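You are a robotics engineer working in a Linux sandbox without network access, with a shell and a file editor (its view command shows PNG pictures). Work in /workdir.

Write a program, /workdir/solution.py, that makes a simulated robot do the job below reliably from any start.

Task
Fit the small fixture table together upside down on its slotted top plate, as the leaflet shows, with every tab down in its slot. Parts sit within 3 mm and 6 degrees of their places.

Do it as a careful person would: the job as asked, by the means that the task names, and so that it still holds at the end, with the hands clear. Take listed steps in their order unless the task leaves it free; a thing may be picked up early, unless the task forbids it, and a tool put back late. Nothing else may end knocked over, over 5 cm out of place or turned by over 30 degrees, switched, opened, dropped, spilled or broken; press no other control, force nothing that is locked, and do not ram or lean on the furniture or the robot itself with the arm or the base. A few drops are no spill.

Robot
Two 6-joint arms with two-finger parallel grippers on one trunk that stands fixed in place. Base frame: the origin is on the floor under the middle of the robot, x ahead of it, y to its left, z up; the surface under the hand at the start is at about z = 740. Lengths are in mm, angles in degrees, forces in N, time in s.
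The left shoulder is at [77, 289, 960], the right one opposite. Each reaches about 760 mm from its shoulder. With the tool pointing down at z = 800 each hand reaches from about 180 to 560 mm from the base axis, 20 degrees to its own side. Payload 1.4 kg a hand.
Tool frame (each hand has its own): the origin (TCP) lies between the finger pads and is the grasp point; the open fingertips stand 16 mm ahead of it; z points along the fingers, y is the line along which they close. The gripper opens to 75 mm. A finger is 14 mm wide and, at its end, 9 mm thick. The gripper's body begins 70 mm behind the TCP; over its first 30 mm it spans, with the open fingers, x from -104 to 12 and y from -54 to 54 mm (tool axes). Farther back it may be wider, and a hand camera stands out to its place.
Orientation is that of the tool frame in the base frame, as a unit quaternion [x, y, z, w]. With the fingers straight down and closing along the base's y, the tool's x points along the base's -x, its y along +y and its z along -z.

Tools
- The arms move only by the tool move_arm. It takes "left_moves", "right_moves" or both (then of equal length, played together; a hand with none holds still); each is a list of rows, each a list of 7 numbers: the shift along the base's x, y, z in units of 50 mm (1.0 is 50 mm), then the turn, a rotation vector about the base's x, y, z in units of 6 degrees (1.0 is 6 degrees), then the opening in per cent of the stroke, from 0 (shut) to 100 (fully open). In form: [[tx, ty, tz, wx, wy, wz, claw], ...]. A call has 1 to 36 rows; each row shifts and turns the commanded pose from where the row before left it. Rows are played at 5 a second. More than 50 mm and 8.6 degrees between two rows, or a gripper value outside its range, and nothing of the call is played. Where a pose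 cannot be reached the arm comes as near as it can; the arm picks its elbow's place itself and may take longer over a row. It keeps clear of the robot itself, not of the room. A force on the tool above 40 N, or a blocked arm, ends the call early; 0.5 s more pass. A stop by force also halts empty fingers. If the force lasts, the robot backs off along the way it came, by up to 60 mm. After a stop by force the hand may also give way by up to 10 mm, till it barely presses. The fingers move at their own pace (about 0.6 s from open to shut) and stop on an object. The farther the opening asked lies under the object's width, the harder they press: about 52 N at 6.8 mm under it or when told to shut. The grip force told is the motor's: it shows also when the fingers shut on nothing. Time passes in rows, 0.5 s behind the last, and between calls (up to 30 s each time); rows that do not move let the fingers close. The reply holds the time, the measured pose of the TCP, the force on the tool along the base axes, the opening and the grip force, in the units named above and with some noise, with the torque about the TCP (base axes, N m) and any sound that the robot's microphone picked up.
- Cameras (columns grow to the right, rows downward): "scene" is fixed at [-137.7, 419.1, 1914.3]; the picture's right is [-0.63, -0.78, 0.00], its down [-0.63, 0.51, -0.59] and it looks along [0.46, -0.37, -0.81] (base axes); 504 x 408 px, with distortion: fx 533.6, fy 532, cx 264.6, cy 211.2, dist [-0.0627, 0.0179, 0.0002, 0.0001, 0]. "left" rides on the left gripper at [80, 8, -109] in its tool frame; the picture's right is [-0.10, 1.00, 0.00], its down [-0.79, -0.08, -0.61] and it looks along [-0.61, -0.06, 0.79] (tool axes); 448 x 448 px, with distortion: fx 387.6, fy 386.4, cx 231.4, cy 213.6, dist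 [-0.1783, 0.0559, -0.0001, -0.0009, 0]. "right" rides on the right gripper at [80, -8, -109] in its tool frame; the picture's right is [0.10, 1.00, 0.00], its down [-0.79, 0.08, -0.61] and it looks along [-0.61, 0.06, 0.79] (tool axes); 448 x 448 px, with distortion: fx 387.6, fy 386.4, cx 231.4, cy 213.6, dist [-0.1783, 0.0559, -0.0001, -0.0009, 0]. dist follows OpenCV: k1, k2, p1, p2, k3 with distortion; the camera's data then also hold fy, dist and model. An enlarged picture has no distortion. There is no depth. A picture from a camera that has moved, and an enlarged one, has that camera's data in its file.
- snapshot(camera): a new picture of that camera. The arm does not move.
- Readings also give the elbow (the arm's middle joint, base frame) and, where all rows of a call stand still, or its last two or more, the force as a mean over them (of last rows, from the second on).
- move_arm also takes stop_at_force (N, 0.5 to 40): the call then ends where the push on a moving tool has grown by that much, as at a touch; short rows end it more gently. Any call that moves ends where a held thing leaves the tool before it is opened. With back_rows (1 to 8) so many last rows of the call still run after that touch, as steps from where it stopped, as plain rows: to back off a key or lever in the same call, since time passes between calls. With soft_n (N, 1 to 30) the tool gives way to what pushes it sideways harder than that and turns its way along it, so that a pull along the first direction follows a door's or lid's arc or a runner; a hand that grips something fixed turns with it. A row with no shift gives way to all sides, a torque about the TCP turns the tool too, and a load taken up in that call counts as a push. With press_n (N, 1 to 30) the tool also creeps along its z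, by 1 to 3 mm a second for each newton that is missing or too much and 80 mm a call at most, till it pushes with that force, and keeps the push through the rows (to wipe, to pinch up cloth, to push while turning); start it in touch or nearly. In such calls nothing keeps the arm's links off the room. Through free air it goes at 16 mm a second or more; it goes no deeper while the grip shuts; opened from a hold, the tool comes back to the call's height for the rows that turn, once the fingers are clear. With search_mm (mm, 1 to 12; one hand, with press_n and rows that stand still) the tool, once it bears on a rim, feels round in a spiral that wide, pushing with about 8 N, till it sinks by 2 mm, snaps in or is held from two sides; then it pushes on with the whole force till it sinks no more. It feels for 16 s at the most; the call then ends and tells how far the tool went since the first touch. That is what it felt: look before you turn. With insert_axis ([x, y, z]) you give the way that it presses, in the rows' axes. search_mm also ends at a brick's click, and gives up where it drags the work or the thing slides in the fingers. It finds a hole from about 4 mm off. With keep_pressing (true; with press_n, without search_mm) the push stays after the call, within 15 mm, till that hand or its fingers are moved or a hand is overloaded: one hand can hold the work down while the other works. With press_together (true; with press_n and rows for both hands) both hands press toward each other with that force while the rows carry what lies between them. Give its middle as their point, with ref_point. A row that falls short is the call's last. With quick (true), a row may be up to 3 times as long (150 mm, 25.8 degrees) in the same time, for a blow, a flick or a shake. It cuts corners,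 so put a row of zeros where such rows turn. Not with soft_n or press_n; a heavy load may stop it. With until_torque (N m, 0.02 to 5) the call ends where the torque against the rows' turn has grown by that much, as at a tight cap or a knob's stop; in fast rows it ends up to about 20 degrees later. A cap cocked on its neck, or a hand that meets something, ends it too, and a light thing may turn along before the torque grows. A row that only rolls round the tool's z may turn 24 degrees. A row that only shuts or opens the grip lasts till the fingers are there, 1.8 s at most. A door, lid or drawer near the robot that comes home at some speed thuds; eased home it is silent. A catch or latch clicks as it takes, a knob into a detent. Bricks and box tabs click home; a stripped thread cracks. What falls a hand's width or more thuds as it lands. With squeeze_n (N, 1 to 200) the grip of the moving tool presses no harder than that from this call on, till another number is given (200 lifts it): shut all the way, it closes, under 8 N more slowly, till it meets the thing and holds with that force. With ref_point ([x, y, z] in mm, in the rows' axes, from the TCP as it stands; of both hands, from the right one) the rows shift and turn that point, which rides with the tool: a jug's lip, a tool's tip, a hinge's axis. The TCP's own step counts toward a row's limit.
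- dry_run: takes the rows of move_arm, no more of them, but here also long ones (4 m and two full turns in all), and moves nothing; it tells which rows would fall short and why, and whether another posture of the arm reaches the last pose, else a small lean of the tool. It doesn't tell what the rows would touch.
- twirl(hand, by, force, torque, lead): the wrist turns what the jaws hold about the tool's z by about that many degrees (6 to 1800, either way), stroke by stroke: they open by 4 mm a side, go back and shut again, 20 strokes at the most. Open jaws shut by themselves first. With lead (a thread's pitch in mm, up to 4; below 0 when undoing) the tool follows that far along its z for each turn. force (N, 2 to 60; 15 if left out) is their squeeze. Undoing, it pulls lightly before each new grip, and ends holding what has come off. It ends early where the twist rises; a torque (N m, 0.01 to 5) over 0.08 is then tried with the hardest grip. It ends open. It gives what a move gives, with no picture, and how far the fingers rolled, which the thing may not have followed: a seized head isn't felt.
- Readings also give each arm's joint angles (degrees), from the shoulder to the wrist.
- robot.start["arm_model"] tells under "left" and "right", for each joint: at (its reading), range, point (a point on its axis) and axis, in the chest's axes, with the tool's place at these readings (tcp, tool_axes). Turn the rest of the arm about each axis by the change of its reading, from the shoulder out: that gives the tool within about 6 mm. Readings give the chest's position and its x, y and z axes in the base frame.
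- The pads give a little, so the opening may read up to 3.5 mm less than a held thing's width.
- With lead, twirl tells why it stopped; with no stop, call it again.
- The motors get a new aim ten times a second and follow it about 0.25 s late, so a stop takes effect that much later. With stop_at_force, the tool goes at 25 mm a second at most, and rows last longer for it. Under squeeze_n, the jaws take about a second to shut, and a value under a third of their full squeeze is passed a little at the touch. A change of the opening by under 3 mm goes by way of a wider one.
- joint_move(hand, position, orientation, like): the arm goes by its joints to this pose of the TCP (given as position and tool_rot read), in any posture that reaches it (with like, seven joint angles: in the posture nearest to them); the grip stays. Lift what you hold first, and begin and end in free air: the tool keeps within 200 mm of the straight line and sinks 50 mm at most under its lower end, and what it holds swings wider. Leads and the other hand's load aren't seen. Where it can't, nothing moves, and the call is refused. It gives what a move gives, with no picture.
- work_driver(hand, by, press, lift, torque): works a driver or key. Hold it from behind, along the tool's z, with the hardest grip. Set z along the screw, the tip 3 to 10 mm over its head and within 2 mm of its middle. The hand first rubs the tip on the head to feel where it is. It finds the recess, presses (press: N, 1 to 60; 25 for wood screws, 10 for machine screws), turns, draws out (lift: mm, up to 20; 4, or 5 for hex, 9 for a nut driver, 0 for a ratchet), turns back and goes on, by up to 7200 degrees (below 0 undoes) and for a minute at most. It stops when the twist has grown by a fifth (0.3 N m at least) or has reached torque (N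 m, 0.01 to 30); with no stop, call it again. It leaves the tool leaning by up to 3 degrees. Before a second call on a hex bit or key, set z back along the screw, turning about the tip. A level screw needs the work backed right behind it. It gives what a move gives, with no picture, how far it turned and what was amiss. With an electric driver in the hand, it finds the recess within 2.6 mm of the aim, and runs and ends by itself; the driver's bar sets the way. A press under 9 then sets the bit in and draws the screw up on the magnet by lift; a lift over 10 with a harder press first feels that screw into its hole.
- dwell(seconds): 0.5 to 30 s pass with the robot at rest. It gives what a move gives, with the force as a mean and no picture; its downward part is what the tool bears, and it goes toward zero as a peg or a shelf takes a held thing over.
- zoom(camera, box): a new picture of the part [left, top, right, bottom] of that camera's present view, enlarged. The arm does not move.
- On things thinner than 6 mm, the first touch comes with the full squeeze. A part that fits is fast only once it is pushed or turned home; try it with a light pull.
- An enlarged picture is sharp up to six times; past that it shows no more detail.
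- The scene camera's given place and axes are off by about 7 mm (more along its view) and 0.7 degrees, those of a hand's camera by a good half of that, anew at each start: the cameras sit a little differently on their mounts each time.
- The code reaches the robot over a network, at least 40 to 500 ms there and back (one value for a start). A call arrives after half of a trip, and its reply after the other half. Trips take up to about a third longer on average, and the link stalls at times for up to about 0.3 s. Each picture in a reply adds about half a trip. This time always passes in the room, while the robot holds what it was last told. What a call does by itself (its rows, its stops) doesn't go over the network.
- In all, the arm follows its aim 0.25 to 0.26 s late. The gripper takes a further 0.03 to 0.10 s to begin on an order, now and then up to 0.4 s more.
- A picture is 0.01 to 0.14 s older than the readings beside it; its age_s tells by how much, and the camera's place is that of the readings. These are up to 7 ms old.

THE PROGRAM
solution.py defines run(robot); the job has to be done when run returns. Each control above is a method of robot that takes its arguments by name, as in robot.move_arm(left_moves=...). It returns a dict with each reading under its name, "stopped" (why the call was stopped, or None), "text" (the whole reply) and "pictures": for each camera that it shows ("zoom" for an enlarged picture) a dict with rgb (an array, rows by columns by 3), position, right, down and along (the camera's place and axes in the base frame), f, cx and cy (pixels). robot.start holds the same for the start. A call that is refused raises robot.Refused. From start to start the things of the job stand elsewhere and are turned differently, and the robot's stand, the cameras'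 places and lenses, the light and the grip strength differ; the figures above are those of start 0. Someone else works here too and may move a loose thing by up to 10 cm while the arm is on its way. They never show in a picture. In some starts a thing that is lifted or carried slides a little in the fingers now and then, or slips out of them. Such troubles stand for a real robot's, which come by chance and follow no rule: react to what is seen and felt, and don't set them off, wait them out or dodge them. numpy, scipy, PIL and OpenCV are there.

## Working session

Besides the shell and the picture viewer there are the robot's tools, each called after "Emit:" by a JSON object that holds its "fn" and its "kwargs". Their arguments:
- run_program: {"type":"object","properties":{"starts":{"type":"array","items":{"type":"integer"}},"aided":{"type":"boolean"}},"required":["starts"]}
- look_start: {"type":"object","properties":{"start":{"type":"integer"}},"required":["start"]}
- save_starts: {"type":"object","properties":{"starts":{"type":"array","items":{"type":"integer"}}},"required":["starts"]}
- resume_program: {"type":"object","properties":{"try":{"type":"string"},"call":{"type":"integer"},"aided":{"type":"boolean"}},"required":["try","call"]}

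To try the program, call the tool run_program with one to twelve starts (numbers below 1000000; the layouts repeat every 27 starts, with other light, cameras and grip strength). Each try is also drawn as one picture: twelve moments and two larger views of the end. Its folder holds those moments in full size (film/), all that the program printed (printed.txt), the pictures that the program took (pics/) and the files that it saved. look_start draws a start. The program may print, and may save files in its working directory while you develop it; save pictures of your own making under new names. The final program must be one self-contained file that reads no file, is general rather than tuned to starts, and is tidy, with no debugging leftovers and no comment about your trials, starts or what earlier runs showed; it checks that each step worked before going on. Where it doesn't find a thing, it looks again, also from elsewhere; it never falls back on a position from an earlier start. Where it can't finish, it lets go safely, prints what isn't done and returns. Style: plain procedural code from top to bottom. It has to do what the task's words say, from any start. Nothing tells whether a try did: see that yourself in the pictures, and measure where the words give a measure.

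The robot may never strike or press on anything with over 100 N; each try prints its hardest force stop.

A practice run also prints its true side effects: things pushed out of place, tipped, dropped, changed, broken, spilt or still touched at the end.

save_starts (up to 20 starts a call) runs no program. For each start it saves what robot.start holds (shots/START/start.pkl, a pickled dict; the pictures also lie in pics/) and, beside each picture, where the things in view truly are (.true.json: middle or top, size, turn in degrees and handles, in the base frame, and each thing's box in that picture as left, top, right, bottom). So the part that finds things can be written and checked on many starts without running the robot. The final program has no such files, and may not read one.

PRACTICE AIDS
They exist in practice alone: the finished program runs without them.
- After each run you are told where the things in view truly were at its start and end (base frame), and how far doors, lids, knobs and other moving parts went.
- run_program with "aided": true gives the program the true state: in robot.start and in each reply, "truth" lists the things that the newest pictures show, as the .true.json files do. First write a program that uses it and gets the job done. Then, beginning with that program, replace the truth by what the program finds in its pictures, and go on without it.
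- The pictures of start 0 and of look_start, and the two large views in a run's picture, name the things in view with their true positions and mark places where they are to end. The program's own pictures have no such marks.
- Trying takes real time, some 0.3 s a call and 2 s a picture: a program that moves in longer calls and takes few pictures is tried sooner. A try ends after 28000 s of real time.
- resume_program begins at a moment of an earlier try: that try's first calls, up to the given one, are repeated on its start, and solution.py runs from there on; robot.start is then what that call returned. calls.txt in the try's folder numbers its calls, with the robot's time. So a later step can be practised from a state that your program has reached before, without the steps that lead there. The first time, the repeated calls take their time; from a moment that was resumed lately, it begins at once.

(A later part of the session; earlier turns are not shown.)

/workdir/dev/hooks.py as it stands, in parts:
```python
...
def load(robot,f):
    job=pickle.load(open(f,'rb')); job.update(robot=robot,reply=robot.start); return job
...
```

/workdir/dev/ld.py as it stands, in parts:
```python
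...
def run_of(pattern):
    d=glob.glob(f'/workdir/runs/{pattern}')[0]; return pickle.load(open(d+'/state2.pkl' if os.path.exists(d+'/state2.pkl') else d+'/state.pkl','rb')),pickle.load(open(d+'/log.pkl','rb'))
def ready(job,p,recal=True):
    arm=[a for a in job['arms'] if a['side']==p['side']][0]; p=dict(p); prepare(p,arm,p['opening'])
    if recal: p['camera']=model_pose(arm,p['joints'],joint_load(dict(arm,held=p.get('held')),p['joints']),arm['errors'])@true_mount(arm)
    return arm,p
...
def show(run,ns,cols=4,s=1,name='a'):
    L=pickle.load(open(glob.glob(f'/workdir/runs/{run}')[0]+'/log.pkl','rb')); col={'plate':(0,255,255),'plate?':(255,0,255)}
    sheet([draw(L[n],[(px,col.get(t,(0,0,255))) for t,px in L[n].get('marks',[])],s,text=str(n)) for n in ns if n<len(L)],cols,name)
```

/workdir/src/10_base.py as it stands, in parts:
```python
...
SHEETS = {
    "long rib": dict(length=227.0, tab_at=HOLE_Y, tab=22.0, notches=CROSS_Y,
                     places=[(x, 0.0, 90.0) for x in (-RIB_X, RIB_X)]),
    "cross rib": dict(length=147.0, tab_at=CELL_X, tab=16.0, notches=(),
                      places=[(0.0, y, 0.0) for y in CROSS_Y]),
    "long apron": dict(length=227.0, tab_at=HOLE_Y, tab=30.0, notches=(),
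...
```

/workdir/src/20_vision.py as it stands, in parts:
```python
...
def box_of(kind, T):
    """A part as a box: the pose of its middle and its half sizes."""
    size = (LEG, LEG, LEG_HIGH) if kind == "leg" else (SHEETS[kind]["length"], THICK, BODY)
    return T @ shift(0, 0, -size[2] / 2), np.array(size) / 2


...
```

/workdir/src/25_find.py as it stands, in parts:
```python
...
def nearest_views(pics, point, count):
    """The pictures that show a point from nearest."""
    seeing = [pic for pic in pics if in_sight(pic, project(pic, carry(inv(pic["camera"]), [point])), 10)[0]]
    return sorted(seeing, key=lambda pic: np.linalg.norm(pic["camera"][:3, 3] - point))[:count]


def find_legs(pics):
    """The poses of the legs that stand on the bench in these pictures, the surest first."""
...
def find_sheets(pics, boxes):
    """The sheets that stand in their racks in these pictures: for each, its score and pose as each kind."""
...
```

Emit:
{"fn": "run_program", "kwargs": {"starts": [243,245,248,250,253,256,259,262]}}

```text
start 243: the program ran to its end; ended at 192 s after 77 calls; force stops 0; side effects: none; picture: runs/059_start243/film.png
truly, at the start (base frame, mm): long rib middle [504.0, 257.0, 767.0], turned 0.0 degrees; long rib middle [504.0, 211.0, 767.0], turned 0.0 degrees; cross rib middle [544.0, -175.0, 767.0], turned 0.0 degrees; cross rib middle [544.0, -215.0, 767.0], turned 0.0 degrees; cross rib middle [544.0, -255.0, 767.0], turned 0.0 degrees; cross rib middle [544.0, -295.0, 767.0], turned 0.0 degrees; long apron middle [504.0, 349.0, 767.0], turned 0.0 degrees; long apron middle [504.0, 303.0, 767.0], turned 0.0 degrees; short apron middle [544.0, -335.0, 767.0], turned 0.0 degrees; short apron middle [544.0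, -375.0, 767.0], turned 0.0 degrees; square leg middle [456.0, -459.0, 785.0], turned -9.0 degrees; square leg middle [593.0, -492.0, 785.0], turned 80.0 degrees; square leg middle [372.0, -153.0, 785.0], turned 42.0 degrees; square leg middle [423.0, -282.0, 785.0], turned -150.0 degrees; drive roll middle [409.0, -625.0, 746.0], turned -90.0 degrees; drive roll middle [409.0, -705.0, 746.0], turned -90.0 degrees
truly, at the end (base frame, mm): long rib middle [504.0, 257.0, 767.0], turned 0.0 degrees; long rib middle [504.0, 211.0, 767.0], turned 0.0 degrees; cross rib middle [541.0, -175.0, 767.0], turned 0.0 degrees; cross rib middle [544.0, -215.0, 767.0], turned 0.0 degrees; cross rib middle [544.0, -255.0, 767.0], turned 0.0 degrees; cross rib middle [544.0, -295.0, 767.0], turned 0.0 degrees; long apron middle [504.0, 349.0, 767.0], turned 0.0 degrees; long apron middle [504.0, 303.0, 767.0], turned 0.0 degrees; short apron middle [544.0, -335.0, 767.0], turned 0.0 degrees; short apron middle [544.0, -375.0, 767.0], turned 0.0 degrees; square leg middle [456.0, -459.0, 785.0], turned -9.0 degrees; square leg middle [593.0, -492.0, 785.0], turned 80.0 degrees; square leg middle [372.0, -153.0, 785.0], turned 42.0 degrees; square leg middle [423.0, -282.0, 785.0], turned -150.0 degrees; drive roll middle [409.0, -625.0, 746.0], turned -90.0 degrees; drive roll middle [409.0, -705.0, 746.0], turned -90.0 degrees
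179 s: forced drop
lacking []

start 245: the program ran to its end; ended at 410 s after 194 calls; force stops 0; side effects: none; picture: runs/059_start245/film.png
truly, at the start (base frame, mm): long rib middle [404.0, 307.0, 767.0], turned 0.0 degrees; long rib middle [404.0, 261.0, 767.0], turned 0.0 degrees; cross rib middle [444.0, -125.0, 767.0], turned 0.0 degrees; cross rib middle [444.0, -165.0, 767.0], turned 0.0 degrees; cross rib middle [444.0, -205.0, 767.0], turned 0.0 degrees; cross rib middle [444.0, -245.0, 767.0], turned 0.0 degrees; long apron middle [404.0, 399.0, 767.0], turned 0.0 degrees; long apron middle [404.0, 353.0, 767.0], turned 0.0 degrees; short apron middle [444.0, -285.0, 767.0], turned 0.0 degrees; short apron middle [444.0, -325.0, 767.0], turned 0.0 degrees; square leg middle [350.0, -407.0, 785.0], turned -42.0 degrees; square leg middle [296.0, -135.0, 785.0], turned -79.0 degrees; square leg middle [243.0, -203.0, 785.0], turned -157.0 degrees; square leg middle [320.0, -349.0, 785.0], turned 165.0 degrees; slotted top plate middle [389.0, 60.0, 743.0], turned -90.0 degrees; drive roll middle [309.0, -575.0, 746.0], turned -90.0 degrees
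truly, at the end (base frame, mm): long rib middle [404.0, 307.0, 767.0], turned 0.0 degrees; long rib middle [413.0, 230.0, 753.0], turned 0.0 degrees; cross rib middle [444.0, -125.0, 767.0], turned 0.0 degrees; cross rib middle [444.0, -165.0, 767.0], turned 0.0 degrees; cross rib middle [444.0, -205.0, 767.0], turned 0.0 degrees; cross rib middle [444.0, -245.0, 767.0], turned 0.0 degrees; long apron middle [404.0, 399.0, 767.0], turned 0.0 degrees; long apron middle [404.0, 353.0, 767.0], turned 0.0 degrees; short apron middle [444.0, -285.0, 767.0], turned 0.0 degrees; short apron middle [444.0, -325.0, 767.0], turned 0.0 degrees; square leg middle [350.0, -407.0, 785.0], turned -42.0 degrees; square leg middle [296.0, -135.0, 785.0], turned -79.0 degrees; square leg middle [243.0, -203.0, 785.0], turned -157.0 degrees; square leg middle [320.0, -349.0, 785.0], turned 165.0 degrees; drive roll middle [309.0, -575.0, 746.0], turned -90.0 degrees; pressure arm middle [396.0, -600.0, 754.0], turned -86.0 degrees
166 s: forced drop
174 s: a long rib is not where it was
lacking []

start 248: the program ran to its end; ended at 555 s after 198 calls; force stops 0; side effects: none; picture: runs/059_start248/film.png
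truly, at the start (base frame, mm): long rib middle [404.0, 357.0, 767.0], turned 0.0 degrees; long rib middle [404.0, 311.0, 767.0], turned 0.0 degrees; cross rib middle [444.0, -75.0, 767.0], turned 0.0 degrees; cross rib middle [444.0, -115.0, 767.0], turned 0.0 degrees; cross rib middle [444.0, -155.0, 767.0], turned 0.0 degrees; cross rib middle [444.0, -195.0, 767.0], turned 0.0 degrees; long apron middle [404.0, 449.0, 767.0], turned 0.0 degrees; long apron middle [404.0, 403.0, 767.0], turned 0.0 degrees; short apron middle [444.0, -235.0, 767.0], turned 0.0 degrees; short apron middle [444.0, -275.0, 767.0], turned 0.0 degrees; square leg middle [245.0, -306.0, 785.0], turned 52.0 degrees; square leg middle [552.0, 99.0, 785.0], turned -91.0 degrees; square leg middle [360.0, -425.0, 785.0], turned 119.0 degrees; square leg middle [239.0, -73.0, 785.0], turned 59.0 degrees; drive roll middle [309.0, -525.0, 746.0], turned -90.0 degrees; pressure arm middle [396.0, -550.0, 754.0], turned -86.0 degrees
truly, at the end (base frame, mm): long rib middle [404.0, 357.0, 767.0], turned 0.0 degrees; long rib middle [404.0, 311.0, 767.0], turned 0.0 degrees; cross rib middle [444.0, -155.0, 767.0], turned 0.0 degrees; cross rib middle [444.0, -195.0, 767.0], turned 0.0 degrees; long apron middle [404.0, 449.0, 767.0], turned 0.0 degrees; long apron middle [404.0, 403.0, 767.0], turned 0.0 degrees; short apron middle [444.0, -235.0, 767.0], turned 0.0 degrees; short apron middle [444.0, -275.0, 767.0], turned 0.0 degrees; square leg middle [245.0, -306.0, 785.0], turned 52.0 degrees; square leg middle [552.0, 99.0, 785.0], turned -91.0 degrees; square leg middle [360.0, -425.0, 785.0], turned 119.0 degrees; square leg middle [238.0, -74.0, 785.0], turned 61.0 degrees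; drive roll middle [309.0, -525.0, 746.0], turned -90.0 degrees; pressure arm middle [396.0, -550.0, 754.0], turned -86.0 degrees; drive roll middle [309.0, -605.0, 746.0], turned -90.0 degrees; pressure arm middle [470.0, -550.0, 754.0], turned -97.0 degrees
178 s: forced drop
188 s: a cross rib is not where it was
272 s: the fingers closed on no fallen cross rib
330 s: a fallen cross rib can't be made out
368 s: the right arm was stopped: out of reach
442 s: the right arm was stopped: out of reach
544 s: the right arm was stopped: out of reach
Not fitted: long rib, long rib, cross rib, cross rib, cross rib, cross rib, long apron, long apron, short apron, short apron, leg, leg, leg, leg

start 250: the program ran to its end; ended at 507 s after 181 calls; force stops 0; side effects: none; picture: runs/059_start250/film.png
truly, at the start (base frame, mm): long rib middle [504.0, 257.0, 767.0], turned 0.0 degrees; long rib middle [504.0, 211.0, 767.0], turned 0.0 degrees; cross rib middle [544.0, -175.0, 767.0], turned 0.0 degrees; cross rib middle [544.0, -215.0, 767.0], turned 0.0 degrees; cross rib middle [544.0, -255.0, 767.0], turned 0.0 degrees; cross rib middle [544.0, -295.0, 767.0], turned 0.0 degrees; long apron middle [504.0, 349.0, 767.0], turned 0.0 degrees; long apron middle [504.0, 303.0, 767.0], turned 0.0 degrees; short apron middle [544.0, -335.0, 767.0], turned 0.0 degrees; short apron middle [544.0, -375.0, 767.0], turned 0.0 degrees; square leg middle [612.0, -55.0, 785.0], turned -148.0 degrees; square leg middle [400.0, -402.0, 785.0], turned 91.0 degrees; square leg middle [412.0, -296.0, 785.0], turned -82.0 degrees; square leg middle [383.0, -237.0, 785.0], turned 76.0 degrees; drive roll middle [409.0, -625.0, 746.0], turned -90.0 degrees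; drive roll middle [409.0, -705.0, 746.0], turned -90.0 degrees
truly, at the end (base frame, mm): long rib middle [504.0, 257.0, 767.0], turned 0.0 degrees; long rib middle [504.0, 211.0, 767.0], turned 0.0 degrees; cross rib middle [542.0, -175.0, 767.0], turned 0.0 degrees; cross rib middle [544.0, -215.0, 767.0], turned 0.0 degrees; cross rib middle [544.0, -255.0, 767.0], turned 0.0 degrees; cross rib middle [544.0, -295.0, 767.0], turned 0.0 degrees; long apron middle [504.0, 349.0, 767.0], turned 0.0 degrees; long apron middle [504.0, 303.0, 767.0], turned 0.0 degrees; short apron middle [544.0, -335.0, 767.0], turned 0.0 degrees; short apron middle [544.0, -375.0, 767.0], turned 0.0 degrees; square leg middle [612.0, -55.0, 785.0], turned -148.0 degrees; square leg middle [400.0, -402.0, 785.0], turned 91.0 degrees; square leg middle [412.0, -296.0, 785.0], turned -82.0 degrees; square leg middle [383.0, -237.0, 785.0], turned 76.0 degrees; drive roll middle [409.0, -625.0, 746.0], turned -90.0 degrees; drive roll middle [409.0, -705.0, 746.0], turned -90.0 degrees
197 s: forced drop
210 s: a cross rib is not where it was
lacking []

start 253: the program ran to its end; ended at 935 s after 358 calls; force stops 0; side effects: none; picture: runs/059_start253/film.png
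truly, at the start (base frame, mm): long rib middle [404.0, 307.0, 767.0], turned 0.0 degrees; long rib middle [404.0, 261.0, 767.0], turned 0.0 degrees; cross rib middle [444.0, -125.0, 767.0], turned 0.0 degrees; cross rib middle [444.0, -165.0, 767.0], turned 0.0 degrees; cross rib middle [444.0, -205.0, 767.0], turned 0.0 degrees; cross rib middle [444.0, -245.0, 767.0], turned 0.0 degrees; long apron middle [404.0, 399.0, 767.0], turned 0.0 degrees; long apron middle [404.0, 353.0, 767.0], turned 0.0 degrees; short apron middle [444.0, -285.0, 767.0], turned 0.0 degrees; short apron middle [444.0, -325.0, 767.0], turned 0.0 degrees; square leg middle [310.0, -172.0, 785.0], turned -164.0 degrees; square leg middle [387.0, -424.0, 785.0], turned -91.0 degrees; square leg middle [241.0, -240.0, 785.0], turned -92.0 degrees; square leg middle [287.0, -331.0, 785.0], turned 158.0 degrees; drive roll middle [309.0, -575.0, 746.0], turned -90.0 degrees; pressure arm middle [396.0, -600.0, 754.0], turned -86.0 degrees
truly, at the end (base frame, mm): long rib middle [404.0, 307.0, 767.0], turned 0.0 degrees; long rib middle [404.0, 261.0, 767.0], turned 0.0 degrees; cross rib middle [390.0, 139.0, 761.0], turned 0.0 degrees; cross rib middle [444.0, -165.0, 767.0], turned 0.0 degrees; cross rib middle [444.0, -205.0, 767.0], turned 0.0 degrees; cross rib middle [444.0, -245.0, 767.0], turned 0.0 degrees; long apron middle [404.0, 399.0, 767.0], turned 0.0 degrees; long apron middle [404.0, 353.0, 767.0], turned 0.0 degrees; short apron middle [444.0, -285.0, 767.0], turned 0.0 degrees; short apron middle [444.0, -325.0, 767.0], turned 0.0 degrees; square leg middle [310.0, -172.0, 785.0], turned -164.0 degrees; square leg middle [387.0, -424.0, 785.0], turned -91.0 degrees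; square leg middle [241.0, -240.0, 785.0], turned -92.0 degrees; square leg middle [287.0, -331.0, 785.0], turned 158.0 degrees; drive roll middle [309.0, -575.0, 746.0], turned -90.0 degrees; pressure arm middle [396.0, -600.0, 754.0], turned -86.0 degrees
190 s: forced drop
203 s: a cross rib is not where it was
806 s: a cross rib does not go into its seat
lacking []

start 256: the program ran to its end; ended at 263 s after 114 calls; force stops 0; side effects: none; picture: runs/059_start256/film.png
truly, at the start (base frame, mm): long rib middle [454.0, 407.0, 767.0], turned 0.0 degrees; long rib middle [454.0, 361.0, 767.0], turned 0.0 degrees; cross rib middle [494.0, -25.0, 767.0], turned 0.0 degrees; cross rib middle [494.0, -65.0, 767.0], turned 0.0 degrees; cross rib middle [494.0, -105.0, 767.0], turned 0.0 degrees; cross rib middle [494.0, -145.0, 767.0], turned 0.0 degrees; long apron middle [454.0, 499.0, 767.0], turned 0.0 degrees; long apron middle [454.0, 453.0, 767.0], turned 0.0 degrees; short apron middle [494.0, -185.0, 767.0], turned 0.0 degrees; short apron middle [494.0, -225.0, 767.0], turned 0.0 degrees; square leg middle [347.0, -67.0, 785.0], turned -82.0 degrees; square leg middle [370.0, -186.0, 785.0], turned -151.0 degrees; square leg middle [366.0, -5.0, 785.0], turned -179.0 degrees; square leg middle [277.0, 107.0, 785.0], turned 83.0 degrees; drive roll middle [359.0, -475.0, 746.0], turned -90.0 degrees; drive roll middle [359.0, -555.0, 746.0], turned -90.0 degrees
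truly, at the end (base frame, mm): long rib middle [454.0, 407.0, 767.0], turned 0.0 degrees; long rib middle [454.0, 361.0, 767.0], turned 0.0 degrees; cross rib middle [494.0, -25.0, 767.0], turned 0.0 degrees; cross rib middle [494.0, -65.0, 767.0], turned 0.0 degrees; cross rib middle [494.0, -105.0, 767.0], turned 0.0 degrees; cross rib middle [494.0, -145.0, 767.0], turned 0.0 degrees; long apron middle [454.0, 499.0, 767.0], turned 0.0 degrees; long apron middle [454.0, 453.0, 767.0], turned 0.0 degrees; short apron middle [494.0, -185.0, 767.0], turned 0.0 degrees; short apron middle [494.0, -225.0, 767.0], turned 0.0 degrees; square leg middle [347.0, -67.0, 785.0], turned -82.0 degrees; square leg middle [370.0, -186.0, 785.0], turned -151.0 degrees; square leg middle [366.0, -5.0, 785.0], turned -179.0 degrees; square leg middle [277.0, 107.0, 785.0], turned 83.0 degrees; drive roll middle [359.0, -475.0, 746.0], turned -90.0 degrees; drive roll middle [359.0, -555.0, 746.0], turned -90.0 degrees
151 s: a short apron is not where it was
lacking []

start 259: the program ran to its end; ended at 449 s after 169 calls; force stops 0; side effects: none; picture: runs/059_start259/film.png
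truly, at the start (base frame, mm): long rib middle [454.0, 257.0, 767.0], turned 0.0 degrees; long rib middle [454.0, 211.0, 767.0], turned 0.0 degrees; cross rib middle [494.0, -175.0, 767.0], turned 0.0 degrees; cross rib middle [494.0, -215.0, 767.0], turned 0.0 degrees; cross rib middle [494.0, -255.0, 767.0], turned 0.0 degrees; cross rib middle [494.0, -295.0, 767.0], turned 0.0 degrees; long apron middle [454.0, 349.0, 767.0], turned 0.0 degrees; long apron middle [454.0, 303.0, 767.0], turned 0.0 degrees; short apron middle [494.0, -335.0, 767.0], turned 0.0 degrees; short apron middle [494.0, -375.0, 767.0], turned 0.0 degrees; square leg middle [368.0, -382.0, 785.0], turned -107.0 degrees; square leg middle [314.0, -37.0, 785.0], turned 169.0 degrees; square leg middle [293.0, -114.0, 785.0], turned 15.0 degrees; square leg middle [290.0, -313.0, 785.0], turned 125.0 degrees; drive roll middle [359.0, -625.0, 746.0], turned -90.0 degrees; pressure arm middle [446.0, -650.0, 754.0], turned -86.0 degrees
truly, at the end (base frame, mm): long rib middle [454.0, 257.0, 767.0], turned 0.0 degrees; long rib middle [478.0, 10.0, 761.0], turned -90.0 degrees; cross rib middle [494.0, -175.0, 767.0], turned 0.0 degrees; cross rib middle [494.0, -215.0, 767.0], turned 0.0 degrees; cross rib middle [494.0, -255.0, 767.0], turned 0.0 degrees; cross rib middle [494.0, -295.0, 767.0], turned 0.0 degrees; long apron middle [454.0, 349.0, 767.0], turned 0.0 degrees; long apron middle [454.0, 303.0, 767.0], turned 0.0 degrees; short apron middle [494.0, -335.0, 767.0], turned 0.0 degrees; short apron middle [494.0, -375.0, 767.0], turned 0.0 degrees; square leg middle [368.0, -382.0, 785.0], turned -107.0 degrees; square leg middle [314.0, -37.0, 785.0], turned 169.0 degrees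; square leg middle [293.0, -114.0, 785.0], turned 15.0 degrees; square leg middle [290.0, -313.0, 785.0], turned 125.0 degrees; drive roll middle [359.0, -625.0, 746.0], turned -90.0 degrees; pressure arm middle [446.0, -650.0, 754.0], turned -86.0 degrees
190 s: forced drop
201 s: a long rib is not where it was
lacking []

start 262: the program ran to its end; ended at 310 s after 139 calls; force stops 0; side effects: none; picture: runs/059_start262/film.png
truly, at the start (base frame, mm): long rib middle [404.0, 307.0, 767.0], turned 0.0 degrees; long rib middle [404.0, 261.0, 767.0], turned 0.0 degrees; cross rib middle [444.0, -125.0, 767.0], turned 0.0 degrees; cross rib middle [444.0, -165.0, 767.0], turned 0.0 degrees; cross rib middle [444.0, -205.0, 767.0], turned 0.0 degrees; cross rib middle [444.0, -245.0, 767.0], turned 0.0 degrees; long apron middle [404.0, 399.0, 767.0], turned 0.0 degrees; long apron middle [404.0, 353.0, 767.0], turned 0.0 degrees; short apron middle [444.0, -285.0, 767.0], turned 0.0 degrees; short apron middle [444.0, -325.0, 767.0], turned 0.0 degrees; square leg middle [217.0, -51.0, 785.0], turned -18.0 degrees; square leg middle [306.0, -264.0, 785.0], turned -77.0 degrees; square leg middle [419.0, -443.0, 785.0], turned -55.0 degrees; square leg middle [313.0, -379.0, 785.0], turned -1.0 degrees; drive roll middle [309.0, -575.0, 746.0], turned -90.0 degrees; slotted top plate middle [389.0, 60.0, 743.0], turned -90.0 degrees
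truly, at the end (base frame, mm): long rib middle [404.0, 307.0, 767.0], turned 0.0 degrees; long rib middle [404.0, 261.0, 767.0], turned 0.0 degrees; cross rib middle [449.0, -99.0, 761.0], turned 3.0 degrees; cross rib middle [444.0, -165.0, 767.0], turned 0.0 degrees; cross rib middle [444.0, -205.0, 767.0], turned 0.0 degrees; cross rib middle [444.0, -245.0, 767.0], turned 0.0 degrees; long apron middle [404.0, 399.0, 767.0], turned 0.0 degrees; long apron middle [404.0, 353.0, 767.0], turned 0.0 degrees; short apron middle [444.0, -285.0, 767.0], turned 0.0 degrees; short apron middle [444.0, -325.0, 767.0], turned 0.0 degrees; square leg middle [217.0, -51.0, 785.0], turned -18.0 degrees; square leg middle [306.0, -264.0, 785.0], turned -77.0 degrees; square leg middle [419.0, -443.0, 785.0], turned -55.0 degrees; square leg middle [313.0, -379.0, 785.0], turned -1.0 degrees; drive roll middle [309.0, -575.0, 746.0], turned -90.0 degrees; pressure arm middle [396.0, -600.0, 754.0], turned -86.0 degrees
163 s: forced drop
171 s: a cross rib is not where it was
lacking []
```

```bash
cd /workdir; for s in 245 262 256; do echo == $s; grep -v " plate \|  feel" runs/059_start$s/log.txt | cut -c1-150 | sed -n '1,30p'; done
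```

```text
== 245
 153.3 inspect #28 long rib 0.94 [1. 0. 0. 0. 0. 0.] [-0.2  0.1  1.1 -0.  -0.1  0.1]
 158.3 above  [ 0.4 -0.1  2.3 -0.3 -0.1 -0.1]
 160.1 grasp  [-0.7 -0.3 -0.2 -0.2  0.2 -0.1] 4.4
 160.1 held #29 0.70 84 [-0.  -0.2  0.  -0.  -0.1 -0.3]
FORCED long rib left [394. 265.] [  9. -15.  22.  12.   0.   3.] True
 166.4 MISHAP  forced drop
 174.5 MISHAP  a long rib is not where it was
---- call 79 FALLEN long rib [394. 265. 789.] pics 32
 180.0 fallen #32 0.27 [406.8 241.6 747.5  -0.    0.   -1.5]
 186.9 fallen #33 0.31 [ 410.4  170.4  738.3   -0.     0.  -179.4]
 193.6 fallen #34 0.36 [ 409.7  238.5  732.6   -0.     0.  -179.3]
 201.7 fallen #35 0.00 [437.3 370.3 747.8   0.    0.  180. ]
 207.8 fallen #36 0.59 [317.2 189.1 809.5  -0.   -0.    0.5]
---- call 89 FALLEN long rib [402. 244. 849.] pics 37
 214.9 fallen #37 0.29 [404.1 240.6 756.    0.    0.   -3.1]
 220.2 fallen #38 0.26 [400.  194.8 787.3  -0.    0.    0.6]
 226.9 fallen #39 0.58 [385.  234.1 818.7   0.    0.    0.7]
 233.7 fallen #40 0.31 [400.1 239.7 748.7  -0.    0.    0.8]
 239.7 fallen #41 0.53 [345.2 245.8 799.1  -0.   -0.    0.6]
DONE [('leg', array([ 239., -203.])), ('leg', array([ 291., -133.])), ('leg', array([ 350., -406.])), ('leg', array([ 319., -347.])), ('long apron', a
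== 262
 148.9 inspect #28 cross rib 1.00 [ 2. -0.  0.  0.  0.  0.] [-1.  -0.1  0.5 -0.  -0.1 -0.1]
 154.4 above  [ 0.2 -0.   4.8  0.2 -0.  -0.1]
 156.2 grasp  [-0.8  0.3 -0.4 -0.   0.   0. ] 4.4
 156.2 held #29 0.80 76 [ 0.   0.  -0.  -0.  -0.   0.1]
FORCED cross rib right [ 445. -131.] [  9.  16.  22. -12.   0.   1.] True
 162.8 MISHAP  forced drop
 171.4 MISHAP  a cross rib is not where it was
---- call 79 FALLEN cross rib [ 445. -131.  788.] pics 32
 176.9 fallen #32 0.76 [ 601.5 -168.9  758.2   14.6  -16.8  -96.3]
 183.6 fallen #33 0.56 [ 598.9  -57.7  784.     0.    -0.  -113.8]
 190.4 fallen #34 0.46 [ 621.2 -134.2  744.     0.     0.    82.6]
 198.0 fallen #35 0.61 [ 567.1 -126.2  792.1  -15.   -13.8   82.5]
 206.1 fallen #36 0.43 [ 576.2 -106.8  797.3    0.    -0.   -97.1]
---- call 89 FALLEN cross rib [ 452. -112.  846.] pics 37
 213.0 fallen #37 0.39 [589.  -65.  793.3  -0.   -0.   77.9]
 218.1 fallen #38 0.58 [367.8 -59.2 799.1   1.1   2.1  -0.8]
 223.4 fallen #39 0.46 [ 623.5 -133.6  740.9    0.     0.    82.6]
 230.6 fallen #40 0.57 [308.1 -18.7 795.7  -0.   -0.   89. ]
 236.8 fallen #41 0.56 [583.5 -84.  791.   -0.   -0.   83.1]
DONE [('leg', array([217., -51.])), ('leg', array([ 304., -266.])), ('leg', array([ 308., -383.])), ('leg', array([ 413., -448.])), ('short apron', ar
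 303.1 SHORT  (row 8: joint 4 at its end (1 is at the shoulder); short by 8.0 mm and 0.0 degrees)
 8 [-5.  12.3 66.  87.5 90.1  0. ]
== 256
 150.7 MISHAP  a short apron is not where it was
---- call 64 FALLEN short apron [510. -43. 788.] pics 30
 156.8 fallen #30 0.56 [627.   42.5 766.6   0.    0.   82.2]
 166.7 fallen #31 0.00 [645.5  15.8 747.8   0.    0.   84. ]
 174.0 fallen #32 0.77 [603.1  25.2 790.1  -0.   -0.   82.8]
 183.2 fallen #33 0.72 [606.6  34.8 784.4   0.   -0.   83.4]
 191.6 fallen #34 0.56 [634.7  45.3 758.6  -0.   -0.   82.6]
DONE [('leg', array([291.,  99.])), ('leg', array([377., -16.])), ('leg', array([ 374., -198.])), ('leg', array([357., -79.])), ('cross rib', array([ 
 255.7 SHORT  (row 8: joint 4 at its end (1 is at the shoulder); short by 7.0 mm and 0.0 degrees)
 8 [-4.7 11.7 66.  87.9 90.1  0.6]
 262.7 SHORT  (row 8: joint 4 at its end (1 is at the shoulder); short by 4.0 mm and 0.0 degrees)
 8 [-38.5   8.2  85.1  87.8  87.6  -1.4]
```

```bash
cd /workdir; for s in 248 250 253 259; do echo == $s; grep -v " plate \|  feel\| inspect \| held \| plate? " runs/059_start$s/log.txt | awk '/shove/{last=$0; n++; next} {if(n){print last, "x" n; n=0}; print}' | cut -c1-140 | sed -n '3,44p'; done
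```

```text
== 248
FORCED cross rib right [ 441. -102.] [ 14.  11.  22. -12.   0.  -1.] True
 177.9 MISHAP  forced drop
 187.6 MISHAP  a cross rib is not where it was
---- call 79 FALLEN cross rib [ 441. -102.  788.] pics 32
 193.5 fallen #32 0.90 [454.7 -61.9 754.4   1.5 -13.6 176.2]
 202.2 lying #33 0.88 [456.  -58.2 752.5   1.5 -13.6 176.1]
 241.2   shove  [-84.8   4.9   1.8] True [-109.4    2.2   -4.9   -0.8    1.7    0.7] x3
 250.0 lying #34 0.68 [351.3 -56.7 749.9  -0.   -0.  176.4]
 254.7 lying #35 0.74 [355.3 -57.4 745.3   0.   -0.  176.4]
 260.0 lying #36 0.78 [350.9 -55.4 749.9  -0.    0.  176.5]
 270.8 pinch  0 [ 0.4  1.  -0.5  0.2 -0.1  0.3]
 272.1 pinched  [ 0.9  0.4 -1.   0.2 -0.1  0.3] 0.0
 272.1 MISHAP  the fingers closed on no fallen cross rib
---- call 106 FALLEN cross rib [455. -62. 754.] pics 37
 281.0 fallen #37 0.80 [353.9 -56.5 744.8   0.   -0.  175.5]
 291.9 lying #38 0.82 [354.2 -55.4 746.3   0.   -0.  175.5]
 310.7   shove  [-99.7   7.9   0. ] True [-118.    10.2   -1.6    0.1    0.     0.2] x3
 319.7 lying #39 0.44 [243.9 -46.6 748.8   0.    0.   -6.7]
 325.1 lying #40 0.24 [244.9 -48.2 748.8   0.   -0.  173.2]
 329.9 lying #41 0.45 [242.7 -45.  749.6   0.   -0.  173.6]
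 329.9 MISHAP  a fallen cross rib can't be made out
---- call 128 FALLEN cross rib [354. -56. 745.] pics 42
 339.7 fallen #42 0.94 [247.1 -47.6 743.6   0.   -0.  173.1]
 347.4 lying #43 0.38 [243.6 -46.3 748.7   0.   -0.  173.5]
 351.9 lying #44 0.25 [243.9 -48.1 749.3   0.   -0.  173.3]
 360.0 lying #45 0.82 [245.9 -49.  745.3  -0.   -0.  173.1]
 365.9 SHORT  (row 10: the arm would meet the robot's body; short by 18.0 mm and 0.0 degrees) 13 [  67.6    9.6  119.7   49.7   76.9 -109.4]
 366.9 SHORT  (row 1: the arm would meet the robot's body; short by 19.0 mm and 0.0 degrees) 3 [  67.6    9.6  119.8   49.5   76.9 -109.4]
 367.8 SHORT  (row 1: the arm would meet the robot's body; short by 20.0 mm and 0.0 degrees) 2 [  67.6    9.6  119.8   49.5   76.9 -109.4]
 367.8 MISHAP  the right arm was stopped: out of reach
---- call 141 FALLEN cross rib [247. -48. 744.] pics 46
 375.9 fallen #46 0.19 [162.7  51.6 746.3  -0.    0.  -93.5]
 386.0 fallen #47 0.00 [395.1 -18.5 747.8   0.    0.  180. ]
 393.3 fallen #48 0.50 [365.2 -51.3 793.2   0.    0.   -3.8]
 400.8 fallen #49 0.07 [177.6 -61.1 739.8   0.   -0.   86.6]
 407.3 fallen #50 0.42 [378.5 -15.1 738.9   0.    0.  176.5]
---- call 151 FALLEN cross rib [354. -56. 745.] pics 51
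 413.8 fallen #51 0.93 [247.2 -47.6 743.3   0.   -0.  173.3]
 423.4 lying #52 0.38 [243.3 -46.3 748.9   0.   -0.  173.5]
 427.8 lying #53 0.25 [244.3 -48.3 749.1   0.   -0.  173.2]
 435.3 lying #54 0.84 [246.1 -49.  745.2  -0.   -0.  173. ]
 440.0 SHORT  (row 10: the arm would meet the robot's body; short by 20.0 mm and 0.0 degrees) 13 [  67.4    9.3  120.    49.4   76.6 -109.6]
== 250
FORCED cross rib right [ 547. -163.] [-11.  17.  22. -12.   0.   2.] True
 197.0 MISHAP  forced drop
 209.7 MISHAP  a cross rib is not where it was
---- call 80 FALLEN cross rib [ 547. -163.  788.] pics 32
 217.2 fallen #32 0.94 [ 527.  -130.4  758.6    2.8    3.1    2.5]
 226.5 lying #33 0.91 [ 535.6 -124.2  745.5    0.     0.     2.9]
 264.1   shove  [-114.9   -5.7    0. ] True [-132.    -3.3    4.4    0.2   -0.1    0.3] x8
 283.8 lying #34 0.96 [ 485.5 -129.7  747.5   -0.     0.     1.1]
 317.4   shove  [-55.  -1.   0.] True [-72.3  -2.   -1.2  -0.2  -0.2   0.1] x4
 336.9 lying #35 0.96 [ 421.6 -131.1  747.3   -0.     0.     0. ]
 349.2 pinch  0 [-1.  -1.1 -1.4  0.2  0.8 -0.4]
 351.1 pinched  [-0.8 -2.  -1.3  0.1  0.7 -0.4] 40.7
 361.4 OFFER  [ 69.4  47.  114.7 -74.5 122.6  87.9] 40.7 (20, 0.0) [ 546.4 -161.7] False
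 367.1 offered #36 0.93 [ 3.8 -4.3 -3.5  0.9  1.2 -2.5]
 375.0 above  [-0.2 -0.1  4.   0.2 -0.1  0.3]
 377.7 grasp  [-0.2  0.1  1.   0.4 -0.   0.1] 4.4
DONE [('leg', array([610., -37.])), ('leg', array([ 418., -286.])), ('leg', array([ 387., -228.])), ('leg', array([ 407., -393.])), ('cross 
 497.4 SHORT  (row 8: joint 4 at its end (1 is at the shoulder); short by 6.0 mm and 0.0 degrees)
 8 [-5.1 12.2 65.7 87.6 90.2  0.1]
== 253
FORCED cross rib right [ 445. -134.] [  4.  22.  22. -12.   0.  -1.] True
 190.5 MISHAP  forced drop
 202.7 MISHAP  a cross rib is not where it was
---- call 80 FALLEN cross rib [ 445. -134.  788.] pics 32
 209.7 fallen #32 0.96 [450.1 -82.3 753.1   0.9 -16.5 177.4]
 219.0 lying #33 0.93 [450.3 -79.4 752.6   0.9 -16.5 177.3]
 230.8 pinch  0 [ 2.1  1.1 -0.4  0.3 -0.4  0.3]
 232.7 pinched  [ 1.1 -0.9 -1.7 -0.2 -0.2  0.4] 40.6
 242.0 OFFER  [ 61.6  47.2 115.5 -74.7  98.1  87.1] 40.6 (20, 0.0) [395.8 132.7] True
 247.7 offered #34 0.93 [ 2.7 -0.  -0.9  1.1  0.1 -0.9]
 255.0 above  [ 1.5 -1.7  6.9 -0.2 -0.7 -0.2]
 256.8 above2  [ 1.9 -1.2  4.7 -0.1 -0.9 -0. ]
 259.3 grasp  [-1.5 -0.4 -0.9  0.1  0.1  0.1] 3.9
 336.5   SEEN  [  9.5 -22.6  20.3  -4.5  -2.3  -1. ]
 340.7   SEEN  [ 1.1  1.2 50.7  0.6 -0.1  0.3]
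 401.0   SEEN  [ 13.8 -23.2  19.4  -4.1  -2.8  -0.7]
 405.0   SEEN  [ 0.8 -0.5 51.8  0.4  0.4  0.1]
 473.7   SEEN  [ 12.3 -22.5  18.6  -4.4  -2.6  -1.1]
 477.7   SEEN  [-0.3 -0.7 51.5  0.4  0.   0. ]
 537.1   SEEN  [ 13.1 -21.5  18.   -4.   -2.8  -1.3]
 541.2   SEEN  [ 0.   0.5 49.4  0.3  0.3 -0.1]
 601.2   SEEN  [ 12.8 -22.4  17.5  -4.3  -2.6  -1.2]
 605.2   SEEN  [ 1.2  0.2 48.8  0.   0.1 -0.2]
 665.2   SEEN  [ 13.  -21.3  16.9  -4.   -2.7  -0.8]
 669.1   SEEN  [ 0.1  0.8 50.2  0.2  0.3 -0.1]
 737.6   SEEN  [ 15.2 -21.3  16.3  -3.8  -3.   -1. ]
 741.5   SEEN  [-1.7 -1.4 49.9  0.2  0.3 -0.2]
 801.5   SEEN  [ 14.9 -20.   16.   -3.7  -3.   -0.9]
 805.5   SEEN  [ 0.5 -0.6 50.7  0.3  0.3  0.2]
 805.5 MISHAP  a cross rib does not go into its seat
 841.4   SEEN  [ 1.5 -0.3 10.  -0.1 -0.7 -0.3]
DONE [('cross rib', array([398., 132.])), ('leg', array([ 308., -177.])), ('leg', array([ 238., -243.])), ('leg', array([ 281., -334.])), ('
 924.8 SHORT  (row 7: joint 4 at its end (1 is at the shoulder); short by 6.0 mm and 0.0 degrees)
 8 [-40.8   6.2  89.5  87.4  90.6   1.3]
 925.9 SHORT  (row 1: joint 4 at its end (1 is at the shoulder); short by 6.0 mm and 0.0 degrees)
 1 [-40.8   6.2  89.2  87.5  90.6   1.2]
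 931.2 SHORT  (row 8: joint 4 at its end (1 is at the shoulder); short by 8.0 mm and 0.0 degrees)
 8 [-5.1 11.6 66.3 87.4 90.  -0.2]
== 259
FORCED long rib left [453. 200.] [ -5. -15.  22.  12.   0.   1.] True
 190.1 MISHAP  forced drop
 201.3 MISHAP  a long rib is not where it was
---- call 79 FALLEN long rib [453. 200. 788.] pics 32
 208.4 fallen #32 0.96 [449.6 164.  745.2   0.    0.  178.1]
 219.0 lying #33 0.96 [449.7 164.1 746.6   0.1   0.  178.2]
 249.1   shove  [55.  -1.8 -0. ] True [87.3 -5.6  1.1 -1.6 -3.   0.3] x4
 258.3 lying #34 0.96 [524.3 159.6 746.7   0.    0.  178.3]
 270.7 pinch  0 [-0.9  0.7 -1.4  0.3  0.5 -0. ]
 272.5 pinched  [-0.2  0.9 -1.2  0.3  0.3 -0. ] 40.8
 282.5 OFFER  [ 59.4  47.5 117.5 -76.2  73.6 -88.9] 40.9 (20, 0.0) [470.8  -2.3] True
 288.6 offered #35 0.91 [ 1.1 -3.5 -0.6  0.1  0.1 -2.9]
 296.2 above  [-0.6  0.9  3.9  0.1 -0.3  0.2]
 298.8 grasp  [-0.3  0.1  1.   0.2 -0.2 -0.1] 4.3
 337.7   SEEN  [ 0.7 -0.1  2.3 -0.5  0.5  0.2]
 344.3   TUG  6.2 z 2.3
 436.4 seat #55 1.00 114 [-0.   0.   0.5 -0.   0.1 -0. ]
DONE [('leg', array([306., -45.])), ('leg', array([ 281., -120.])), ('leg', array([ 275., -319.])), ('leg', array([ 351., -390.])), ('cross 
```

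```bash
cd /workdir; sed -n '/^def find_sheets/,$p' src/25_find.py; head -c 600 runs/059_start256/log.txt; python3 - <<'E'
exec(open('dev/ld.py').read())
job=pickle.load(open('runs/059_start256/states/64.pkl','rb'))
for p in job['loose']: print(p['kind'],p['pose'][:2,3].round(1))
job,L=run_of('059_start256')
for p in job['loose']: print('end',p['kind'],p['pose'][:2,3].round(1))
E
```

```text
def find_sheets(pics, boxes):
    """The sheets that stand in their racks in these pictures: for each, its score and pose as each kind."""
    sheets, tried = [], []
    for _, T in sorted([guess for pic in pics for guess in sheet_guesses(pic)], key=lambda guess: -guess[0]):
        if any((np.abs(carry(inv(other), T[:3, 3])[:2]) < [reach, 22]).all() for other, reach in tried):
            continue
        views = [(np.linalg.norm(pic["camera"][:3, 3] - T[:3, 3]), *strip_profile(pic, T, boxes))
                 for pic in nearest_views(pics, T[:3, 3], 4)]
        views = [view for view in views if view[2] is not None]
        good = [view for view in views if view[1] is not None]
        tried.append((T, 40))
        if good and 2 * len(good) >= len(views) + (len(views) == 2):
            scores = sum(sheet_scores(profile) / distance ** 3 for distance, _, profile in good)
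            scores = scores[:, 150:331] / sum(1 / view[0] ** 3 for view in good)
            if scores.max() > 0.2:
                sheets.append({kind: (row.max(), good[0][1] @ shift(row.argmax() - 90, 0, 0))
                               for kind, row in zip(SHEETS, scores)})
                kind = list(SHEETS)[scores.max(1).argmax()]
                tried.append((sheets[-1][kind][1], SHEETS[kind]["length"] / 2 + 40))
    return sheets


def sort_sheets(sheets, kinds, known, missed):
    """Gives these kinds to the sheets that suit them best. Returns the kinds and poses of those that were found.

    A sheet is more likely of a kind that is known to stand there, and less likely where one was missed."""
    scores = np.zeros((len(sheets), len(SHEETS)))
    for (i, sheet), (j, kind) in itertools.product(enumerate(sheets), enumerate(SHEETS)):
        score, T = sheet[kind]
        gone = any(gap([place], [box_of(kind, T)]) < 8 for _, place in missed)
        stood = any(part["kind"] == kind and np.linalg.norm(part["pose"][:3, 3] - T[:3, 3]) < 15 for part in known)
        scores[i, j] = score + 0.3 * stood - 0.15 * gone
    columns = [list(SHEETS).index(kind) for kind in kinds]
    return [(kinds[j], sheets[i][kinds[j]][1]) for i, j in zip(*linear_sum_assignment(-scores[:, columns]))
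            if scores[i, columns[j]] > max(0.2, scores[i].max() - 0.15)]


def place_sheet(pic, kind, expected, boxes):
    """The pose of a sheet that is expected in its rack, or None if the picture doesn't show it there."""
    T, profile = strip_profile(pic, expected, boxes)
    if T is None:
        return None
    scores = dict(zip(SHEETS, sheet_scores(profile)[:, 222:259]))
    if scores[kind].max() < max(0.2, np.max(list(scores.values())) - 0.15):
        return None
    return T @ shift(scores[kind].argmax() - 18, 0, 0)
 150.7 MISHAP  a short apron is not where it was
---- call 64 FALLEN short apron [510. -43. 788.] pics 30
 156.8 fallen #30 0.56 [627.   42.5 766.6   0.    0.   82.2]
 166.7 fallen #31 0.00 [645.5  15.8 747.8   0.    0.   84. ]
 174.0 fallen #32 0.77 [603.1  25.2 790.1  -0.   -0.   82.8]
 183.2 fallen #33 0.72 [606.6  34.8 784.4   0.   -0.   83.4]
 191.6 fallen #34 0.56 [634.7  45.3 758.6  -0.   -0.   82.6]
DONE [('leg', array([291.,  99.])), ('leg', array([377., -16.])), ('leg', array([ 374., -198.])), ('leg', array([357., -79.])), ('cross rib', array([ 502., -121.])), ('cross rib', array([50leg [377.4 -16.5]
leg [ 374.7 -198. ]
leg [293.1  97. ]
leg [357.3 -79. ]
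cross rib [ 502.8 -122.1]
cross rib [504.4 -82.1]
cross rib [ 505.3 -201.7]
cross rib [ 502.  -162.4]
short apron [ 499.9 -241.4]
long apron [481.4 484.3]
long apron [480.4 438.3]
long rib [477.4 393.7]
long rib [476.4 346.6]
end leg [291.4  99.1]
end leg [377.4 -16. ]
end leg [ 374.3 -198.1]
end leg [357.3 -79.3]
end cross rib [ 502.5 -121.2]
end cross rib [504.5 -82.6]
end cross rib [ 505.7 -201.8]
end cross rib [ 501.4 -161.5]
end short apron [ 499.3 -241. ]
end long apron [480.2 439.3]
end long apron [482.4 484.3]
end long rib [477.4 392. ]
end long rib [475.9 346.7]
end short apron [212.4 179.8]
```

```bash
cd /workdir; sed -n '/^def strip_profile/,/^def find_sheets/p' src/25_find.py; sed -n '/^def nearest_views/,/^def /p' src/*.py | head -20; cat > /tmp/t.py <<'E'
exec(open('dev/ld.py').read())
job,L=run_of('059_start256')
pics=[ready(job,p)[1] for p in L]
print([(p['n'],p['side'][0],round(p['t'])) for p in L])
E
python3 /tmp/t.py
```

```text
def strip_profile(pic, T, boxes):
    """The bright strip near the pose T: its pose, and its brightness along it (NaN where it can't be told)."""
    across, along = np.mgrid[-20:21, -240:241]
    points = carry(T, np.dstack([along, across, 0 * along]))
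    pixels = project(pic, carry(inv(pic["camera"]), points))
    seen = in_sight(pic, pixels[20]) & (np.linalg.norm(points[20] - pic["camera"][:3, 3], axis=1) < 700)
    seen &= unblocked(points[20], pic["camera"][:3, 3], boxes, 5)
    core = seen & (np.abs(along[0]) < 60)
    if core.sum() < 50:
        return None, None
    patch = sample(pic["colours"][2], pixels)
    strips, columns = np.clip(ridge(patch, 1), -0.05, 0.4), np.arange(481)
    lines = list(itertools.product(span(6, 0.5), span(0.05, 0.005)))
    rows = np.array([20 + offset + slope * along[0] for offset, slope in lines])
    scores = map_coordinates(strips, [rows, columns + 0 * rows], order=1)
    best = (np.maximum(scores, 0) * seen * np.exp(-(along[0] / 120) ** 2)).sum(1).argmax()
    red, blue = (map_coordinates(image, [rows[best], columns], order=1)
                 for image in (sample(pic["colours"][0], pixels), patch))
    if np.median(scores[best][core]) < 0.16 or np.median((blue / red)[core]) < 0.815:  # wood is not grey
        return None, np.where(seen, 0.0, np.nan)
    middle, left, right = (np.mean([map_coordinates(patch, [rows[best] + side + d, columns], order=1, mode="nearest")
                                    for d in (-1, 0, 1)], 0) for side in (0, -6, 6))
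    top = np.percentile(middle[core], 60)
    seen &= np.minimum(left, right) < 0.9 * top
    offset, slope = lines[best]
    return T @ shift(0, offset, 0, np.degrees(slope)), np.where(seen, np.minimum(middle / top, 1.08), np.nan)


def sheet_scores(profile):
    """How well each kind of sheet, with its middle at each place, explains a strip's brightness."""
    scores, bright = [], np.nan_to_num(np.clip(profile - 0.85, -0.2, 0.05))
    for sheet in SHEETS.values():
        half = sheet["length"] / 2
        score = np.convolve(bright, np.ones(int(sheet["length"])), "same") / 25
        for s in (-1, 1):
            inside, outside = (np.mean([np.roll(profile, -int(s * (half + side * d))) for d in (1.5, 2.5, 3.5, 4.5)], 0)
                               for side in (-1, 1))
            score += np.nan_to_num(np.minimum(inside - outside, 0.2))
        for x in sheet["notches"]:
            notch, beside = (np.mean([np.roll(profile, -int(round(x + d))) for d in ds], 0)
                             for ds in ((-2, -1, 0, 1, 2), (-10, -8, 8, 10)))
            score += np.nan_to_num(np.minimum(beside - notch, 0.15) - 0.03)
        scores.append(score)
    return cv2.blur(np.array(scores), (3, 1))


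def find_sheets(pics, boxes):
def nearest_views(pics, point, count):
    """The pictures that show a point from nearest."""
    seeing = [pic for pic in pics if in_sight(pic, project(pic, carry(inv(pic["camera"]), [point])), 10)[0]]
    return sorted(seeing, key=lambda pic: np.linalg.norm(pic["camera"][:3, 3] - point))[:count]


def find_legs(pics):
[(0, 'l', 6), (1, 'l', 8), (2, 'l', 10), (3, 'l', 12), (4, 'l', 14), (5, 'l', 18), (6, 'l', 20), (7, 'l', 22), (8, 'l', 32), (9, 'l', 36), (10, 'l', 41), (11, 'l', 45), (12, 'l', 49), (13, 'l', 53), (14, 'r', 62), (15, 'r', 64), (16, 'r', 66), (17, 'r', 69), (18, 'r', 71), (19, 'r', 74), (20, 'r', 76), (21, 'r', 79), (22, 'r', 95), (23, 'r', 101), (24, 'r', 106), (25, 'r', 111), (26, 'r', 116), (27, 'r', 121), (28, 'r', 148), (29, 'r', 151), (30, 'r', 157), (31, 'r', 167), (32, 'r', 174), (33, 'r', 183), (34, 'r', 192), (35, 'r', 202), (36, 'r', 204), (37, 'r', 206), (38, 'r', 208), (39, 'r', 211), (40, 'r', 214), (41, 'r', 216), (42, 'r', 218), (43, 'l', 223), (44, 'l', 226), (45, 'l', 228), (46, 'l', 230), (47, 'l', 232), (48, 'l', 236), (49, 'l', 238), (50, 'l', 240)]
```

```bash
cd /workdir; cat > /tmp/t.py <<'E'
exec(open('dev/ld.py').read())
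job,L=run_of('059_start256')
job=pickle.load(open('runs/059_start256/states/64.pkl','rb'))
for sel in (list(range(0,8))+list(range(14,22)),range(35,51)):
    pics=[ready(job,L[n])[1] for n in sel]
    legs=find_legs(pics)
    sh=find_sheets(pics,[box_of('leg',T) for T in legs])
    for s in sorted(sh,key=lambda s:s['cross rib'][1][1,3]):
        T=s['cross rib'][1]
        print(T[:2,3].round(),[(round(s[k][0],2),round(s[k][1][0,3])) for k in SHEETS],[p['n'] for p in nearest_views(pics,T[:3,3],4)])
    print()
show('059_start256',[17,18,28,29],2,1.7)
E
python3 /tmp/t.py
```

```text
[ 505. -242.] [(np.float64(0.3), 465), (np.float64(0.45), 505), (np.float64(0.39), 465), (np.float64(0.49), 500)] [20, 19, 21, 16]
[ 505. -202.] [(np.float64(0.38), 465), (np.float64(0.46), 505), (np.float64(0.47), 465), (np.float64(0.47), 500)] [20, 19, 21, 17]
[ 502. -162.] [(np.float64(0.09), 553), (np.float64(0.59), 502), (np.float64(0.26), 542), (np.float64(0.45), 497)] [20, 19, 17, 15]
[ 503. -122.] [(np.float64(0.13), 540), (np.float64(0.66), 503), (np.float64(0.28), 542), (np.float64(0.5), 500)] [19, 20, 5, 17]
[504. -82.] [(np.float64(0.1), 541), (np.float64(0.62), 504), (np.float64(0.24), 542), (np.float64(0.47), 508)] [19, 20, 5, 6]
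[504. -42.] [(np.float64(0.19), 545), (np.float64(0.37), 504), (np.float64(0.3), 545), (np.float64(0.38), 510)] [19, 5, 20, 6]
[202. 168.] [(np.float64(0.24), 196), (np.float64(0.26), 202), (np.float64(0.26), 193), (np.float64(0.26), 201)] [18]
[476. 347.] [(np.float64(0.94), 476), (np.float64(0.43), 476), (np.float64(0.64), 477), (np.float64(0.45), 512)] [7, 1, 0, 2]
[475. 394.] [(np.float64(0.86), 477), (np.float64(0.42), 475), (np.float64(0.55), 478), (np.float64(0.41), 442)] [7, 1, 0]
[440. 439.] [(np.float64(0.53), 480), (np.float64(0.48), 440), (np.float64(0.62), 480), (np.float64(0.49), 445)] [0, 1, 17]
[441. 486.] [(np.float64(0.58), 481), (np.float64(0.5), 441), (np.float64(0.68), 481), (np.float64(0.51), 446)] [0, 1]

[ 504. -241.] [(np.float64(0.3), 464), (np.float64(0.44), 504), (np.float64(0.39), 464), (np.float64(0.49), 499)] [41, 42, 40, 37]
[ 506. -202.] [(np.float64(0.4), 466), (np.float64(0.46), 506), (np.float64(0.47), 466), (np.float64(0.47), 501)] [41, 40, 42, 37]
[ 501. -161.] [(np.float64(0.16), 538), (np.float64(0.56), 501), (np.float64(0.31), 541), (np.float64(0.41), 497)] [41, 40, 42, 37]
[ 502. -121.] [(np.float64(0.17), 540), (np.float64(0.61), 502), (np.float64(0.31), 541), (np.float64(0.46), 499)] [41, 40, 48, 49]
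[504. -83.] [(np.float64(0.08), 447), (np.float64(0.62), 504), (np.float64(0.26), 463), (np.float64(0.49), 500)] [40, 41, 48, 49]
[506. -43.] [(np.float64(0.21), 544), (np.float64(0.63), 506), (np.float64(0.37), 546), (np.float64(0.47), 510)] [40, 41, 48, 49]
[213. 185.] [(np.float64(0.38), 206), (np.float64(0.36), 213), (np.float64(0.51), 205), (np.float64(0.4), 212)] [38]
[474. 347.] [(np.float64(0.87), 476), (np.float64(0.45), 474), (np.float64(0.62), 477), (np.float64(0.46), 441)] [50, 44, 43, 40]
[438. 393.] [(np.float64(0.86), 477), (np.float64(0.45), 438), (np.float64(0.58), 478), (np.float64(0.46), 442)] [43, 44]
[520. 438.] [(np.float64(0.47), 480), (np.float64(0.38), 520), (np.float64(0.56), 480), (np.float64(0.39), 515)] [50, 43, 44, 40]
[441. 485.] [(np.float64(0.64), 482), (np.float64(0.49), 441), (np.float64(0.75), 482), (np.float64(0.51), 446)] [43]
```

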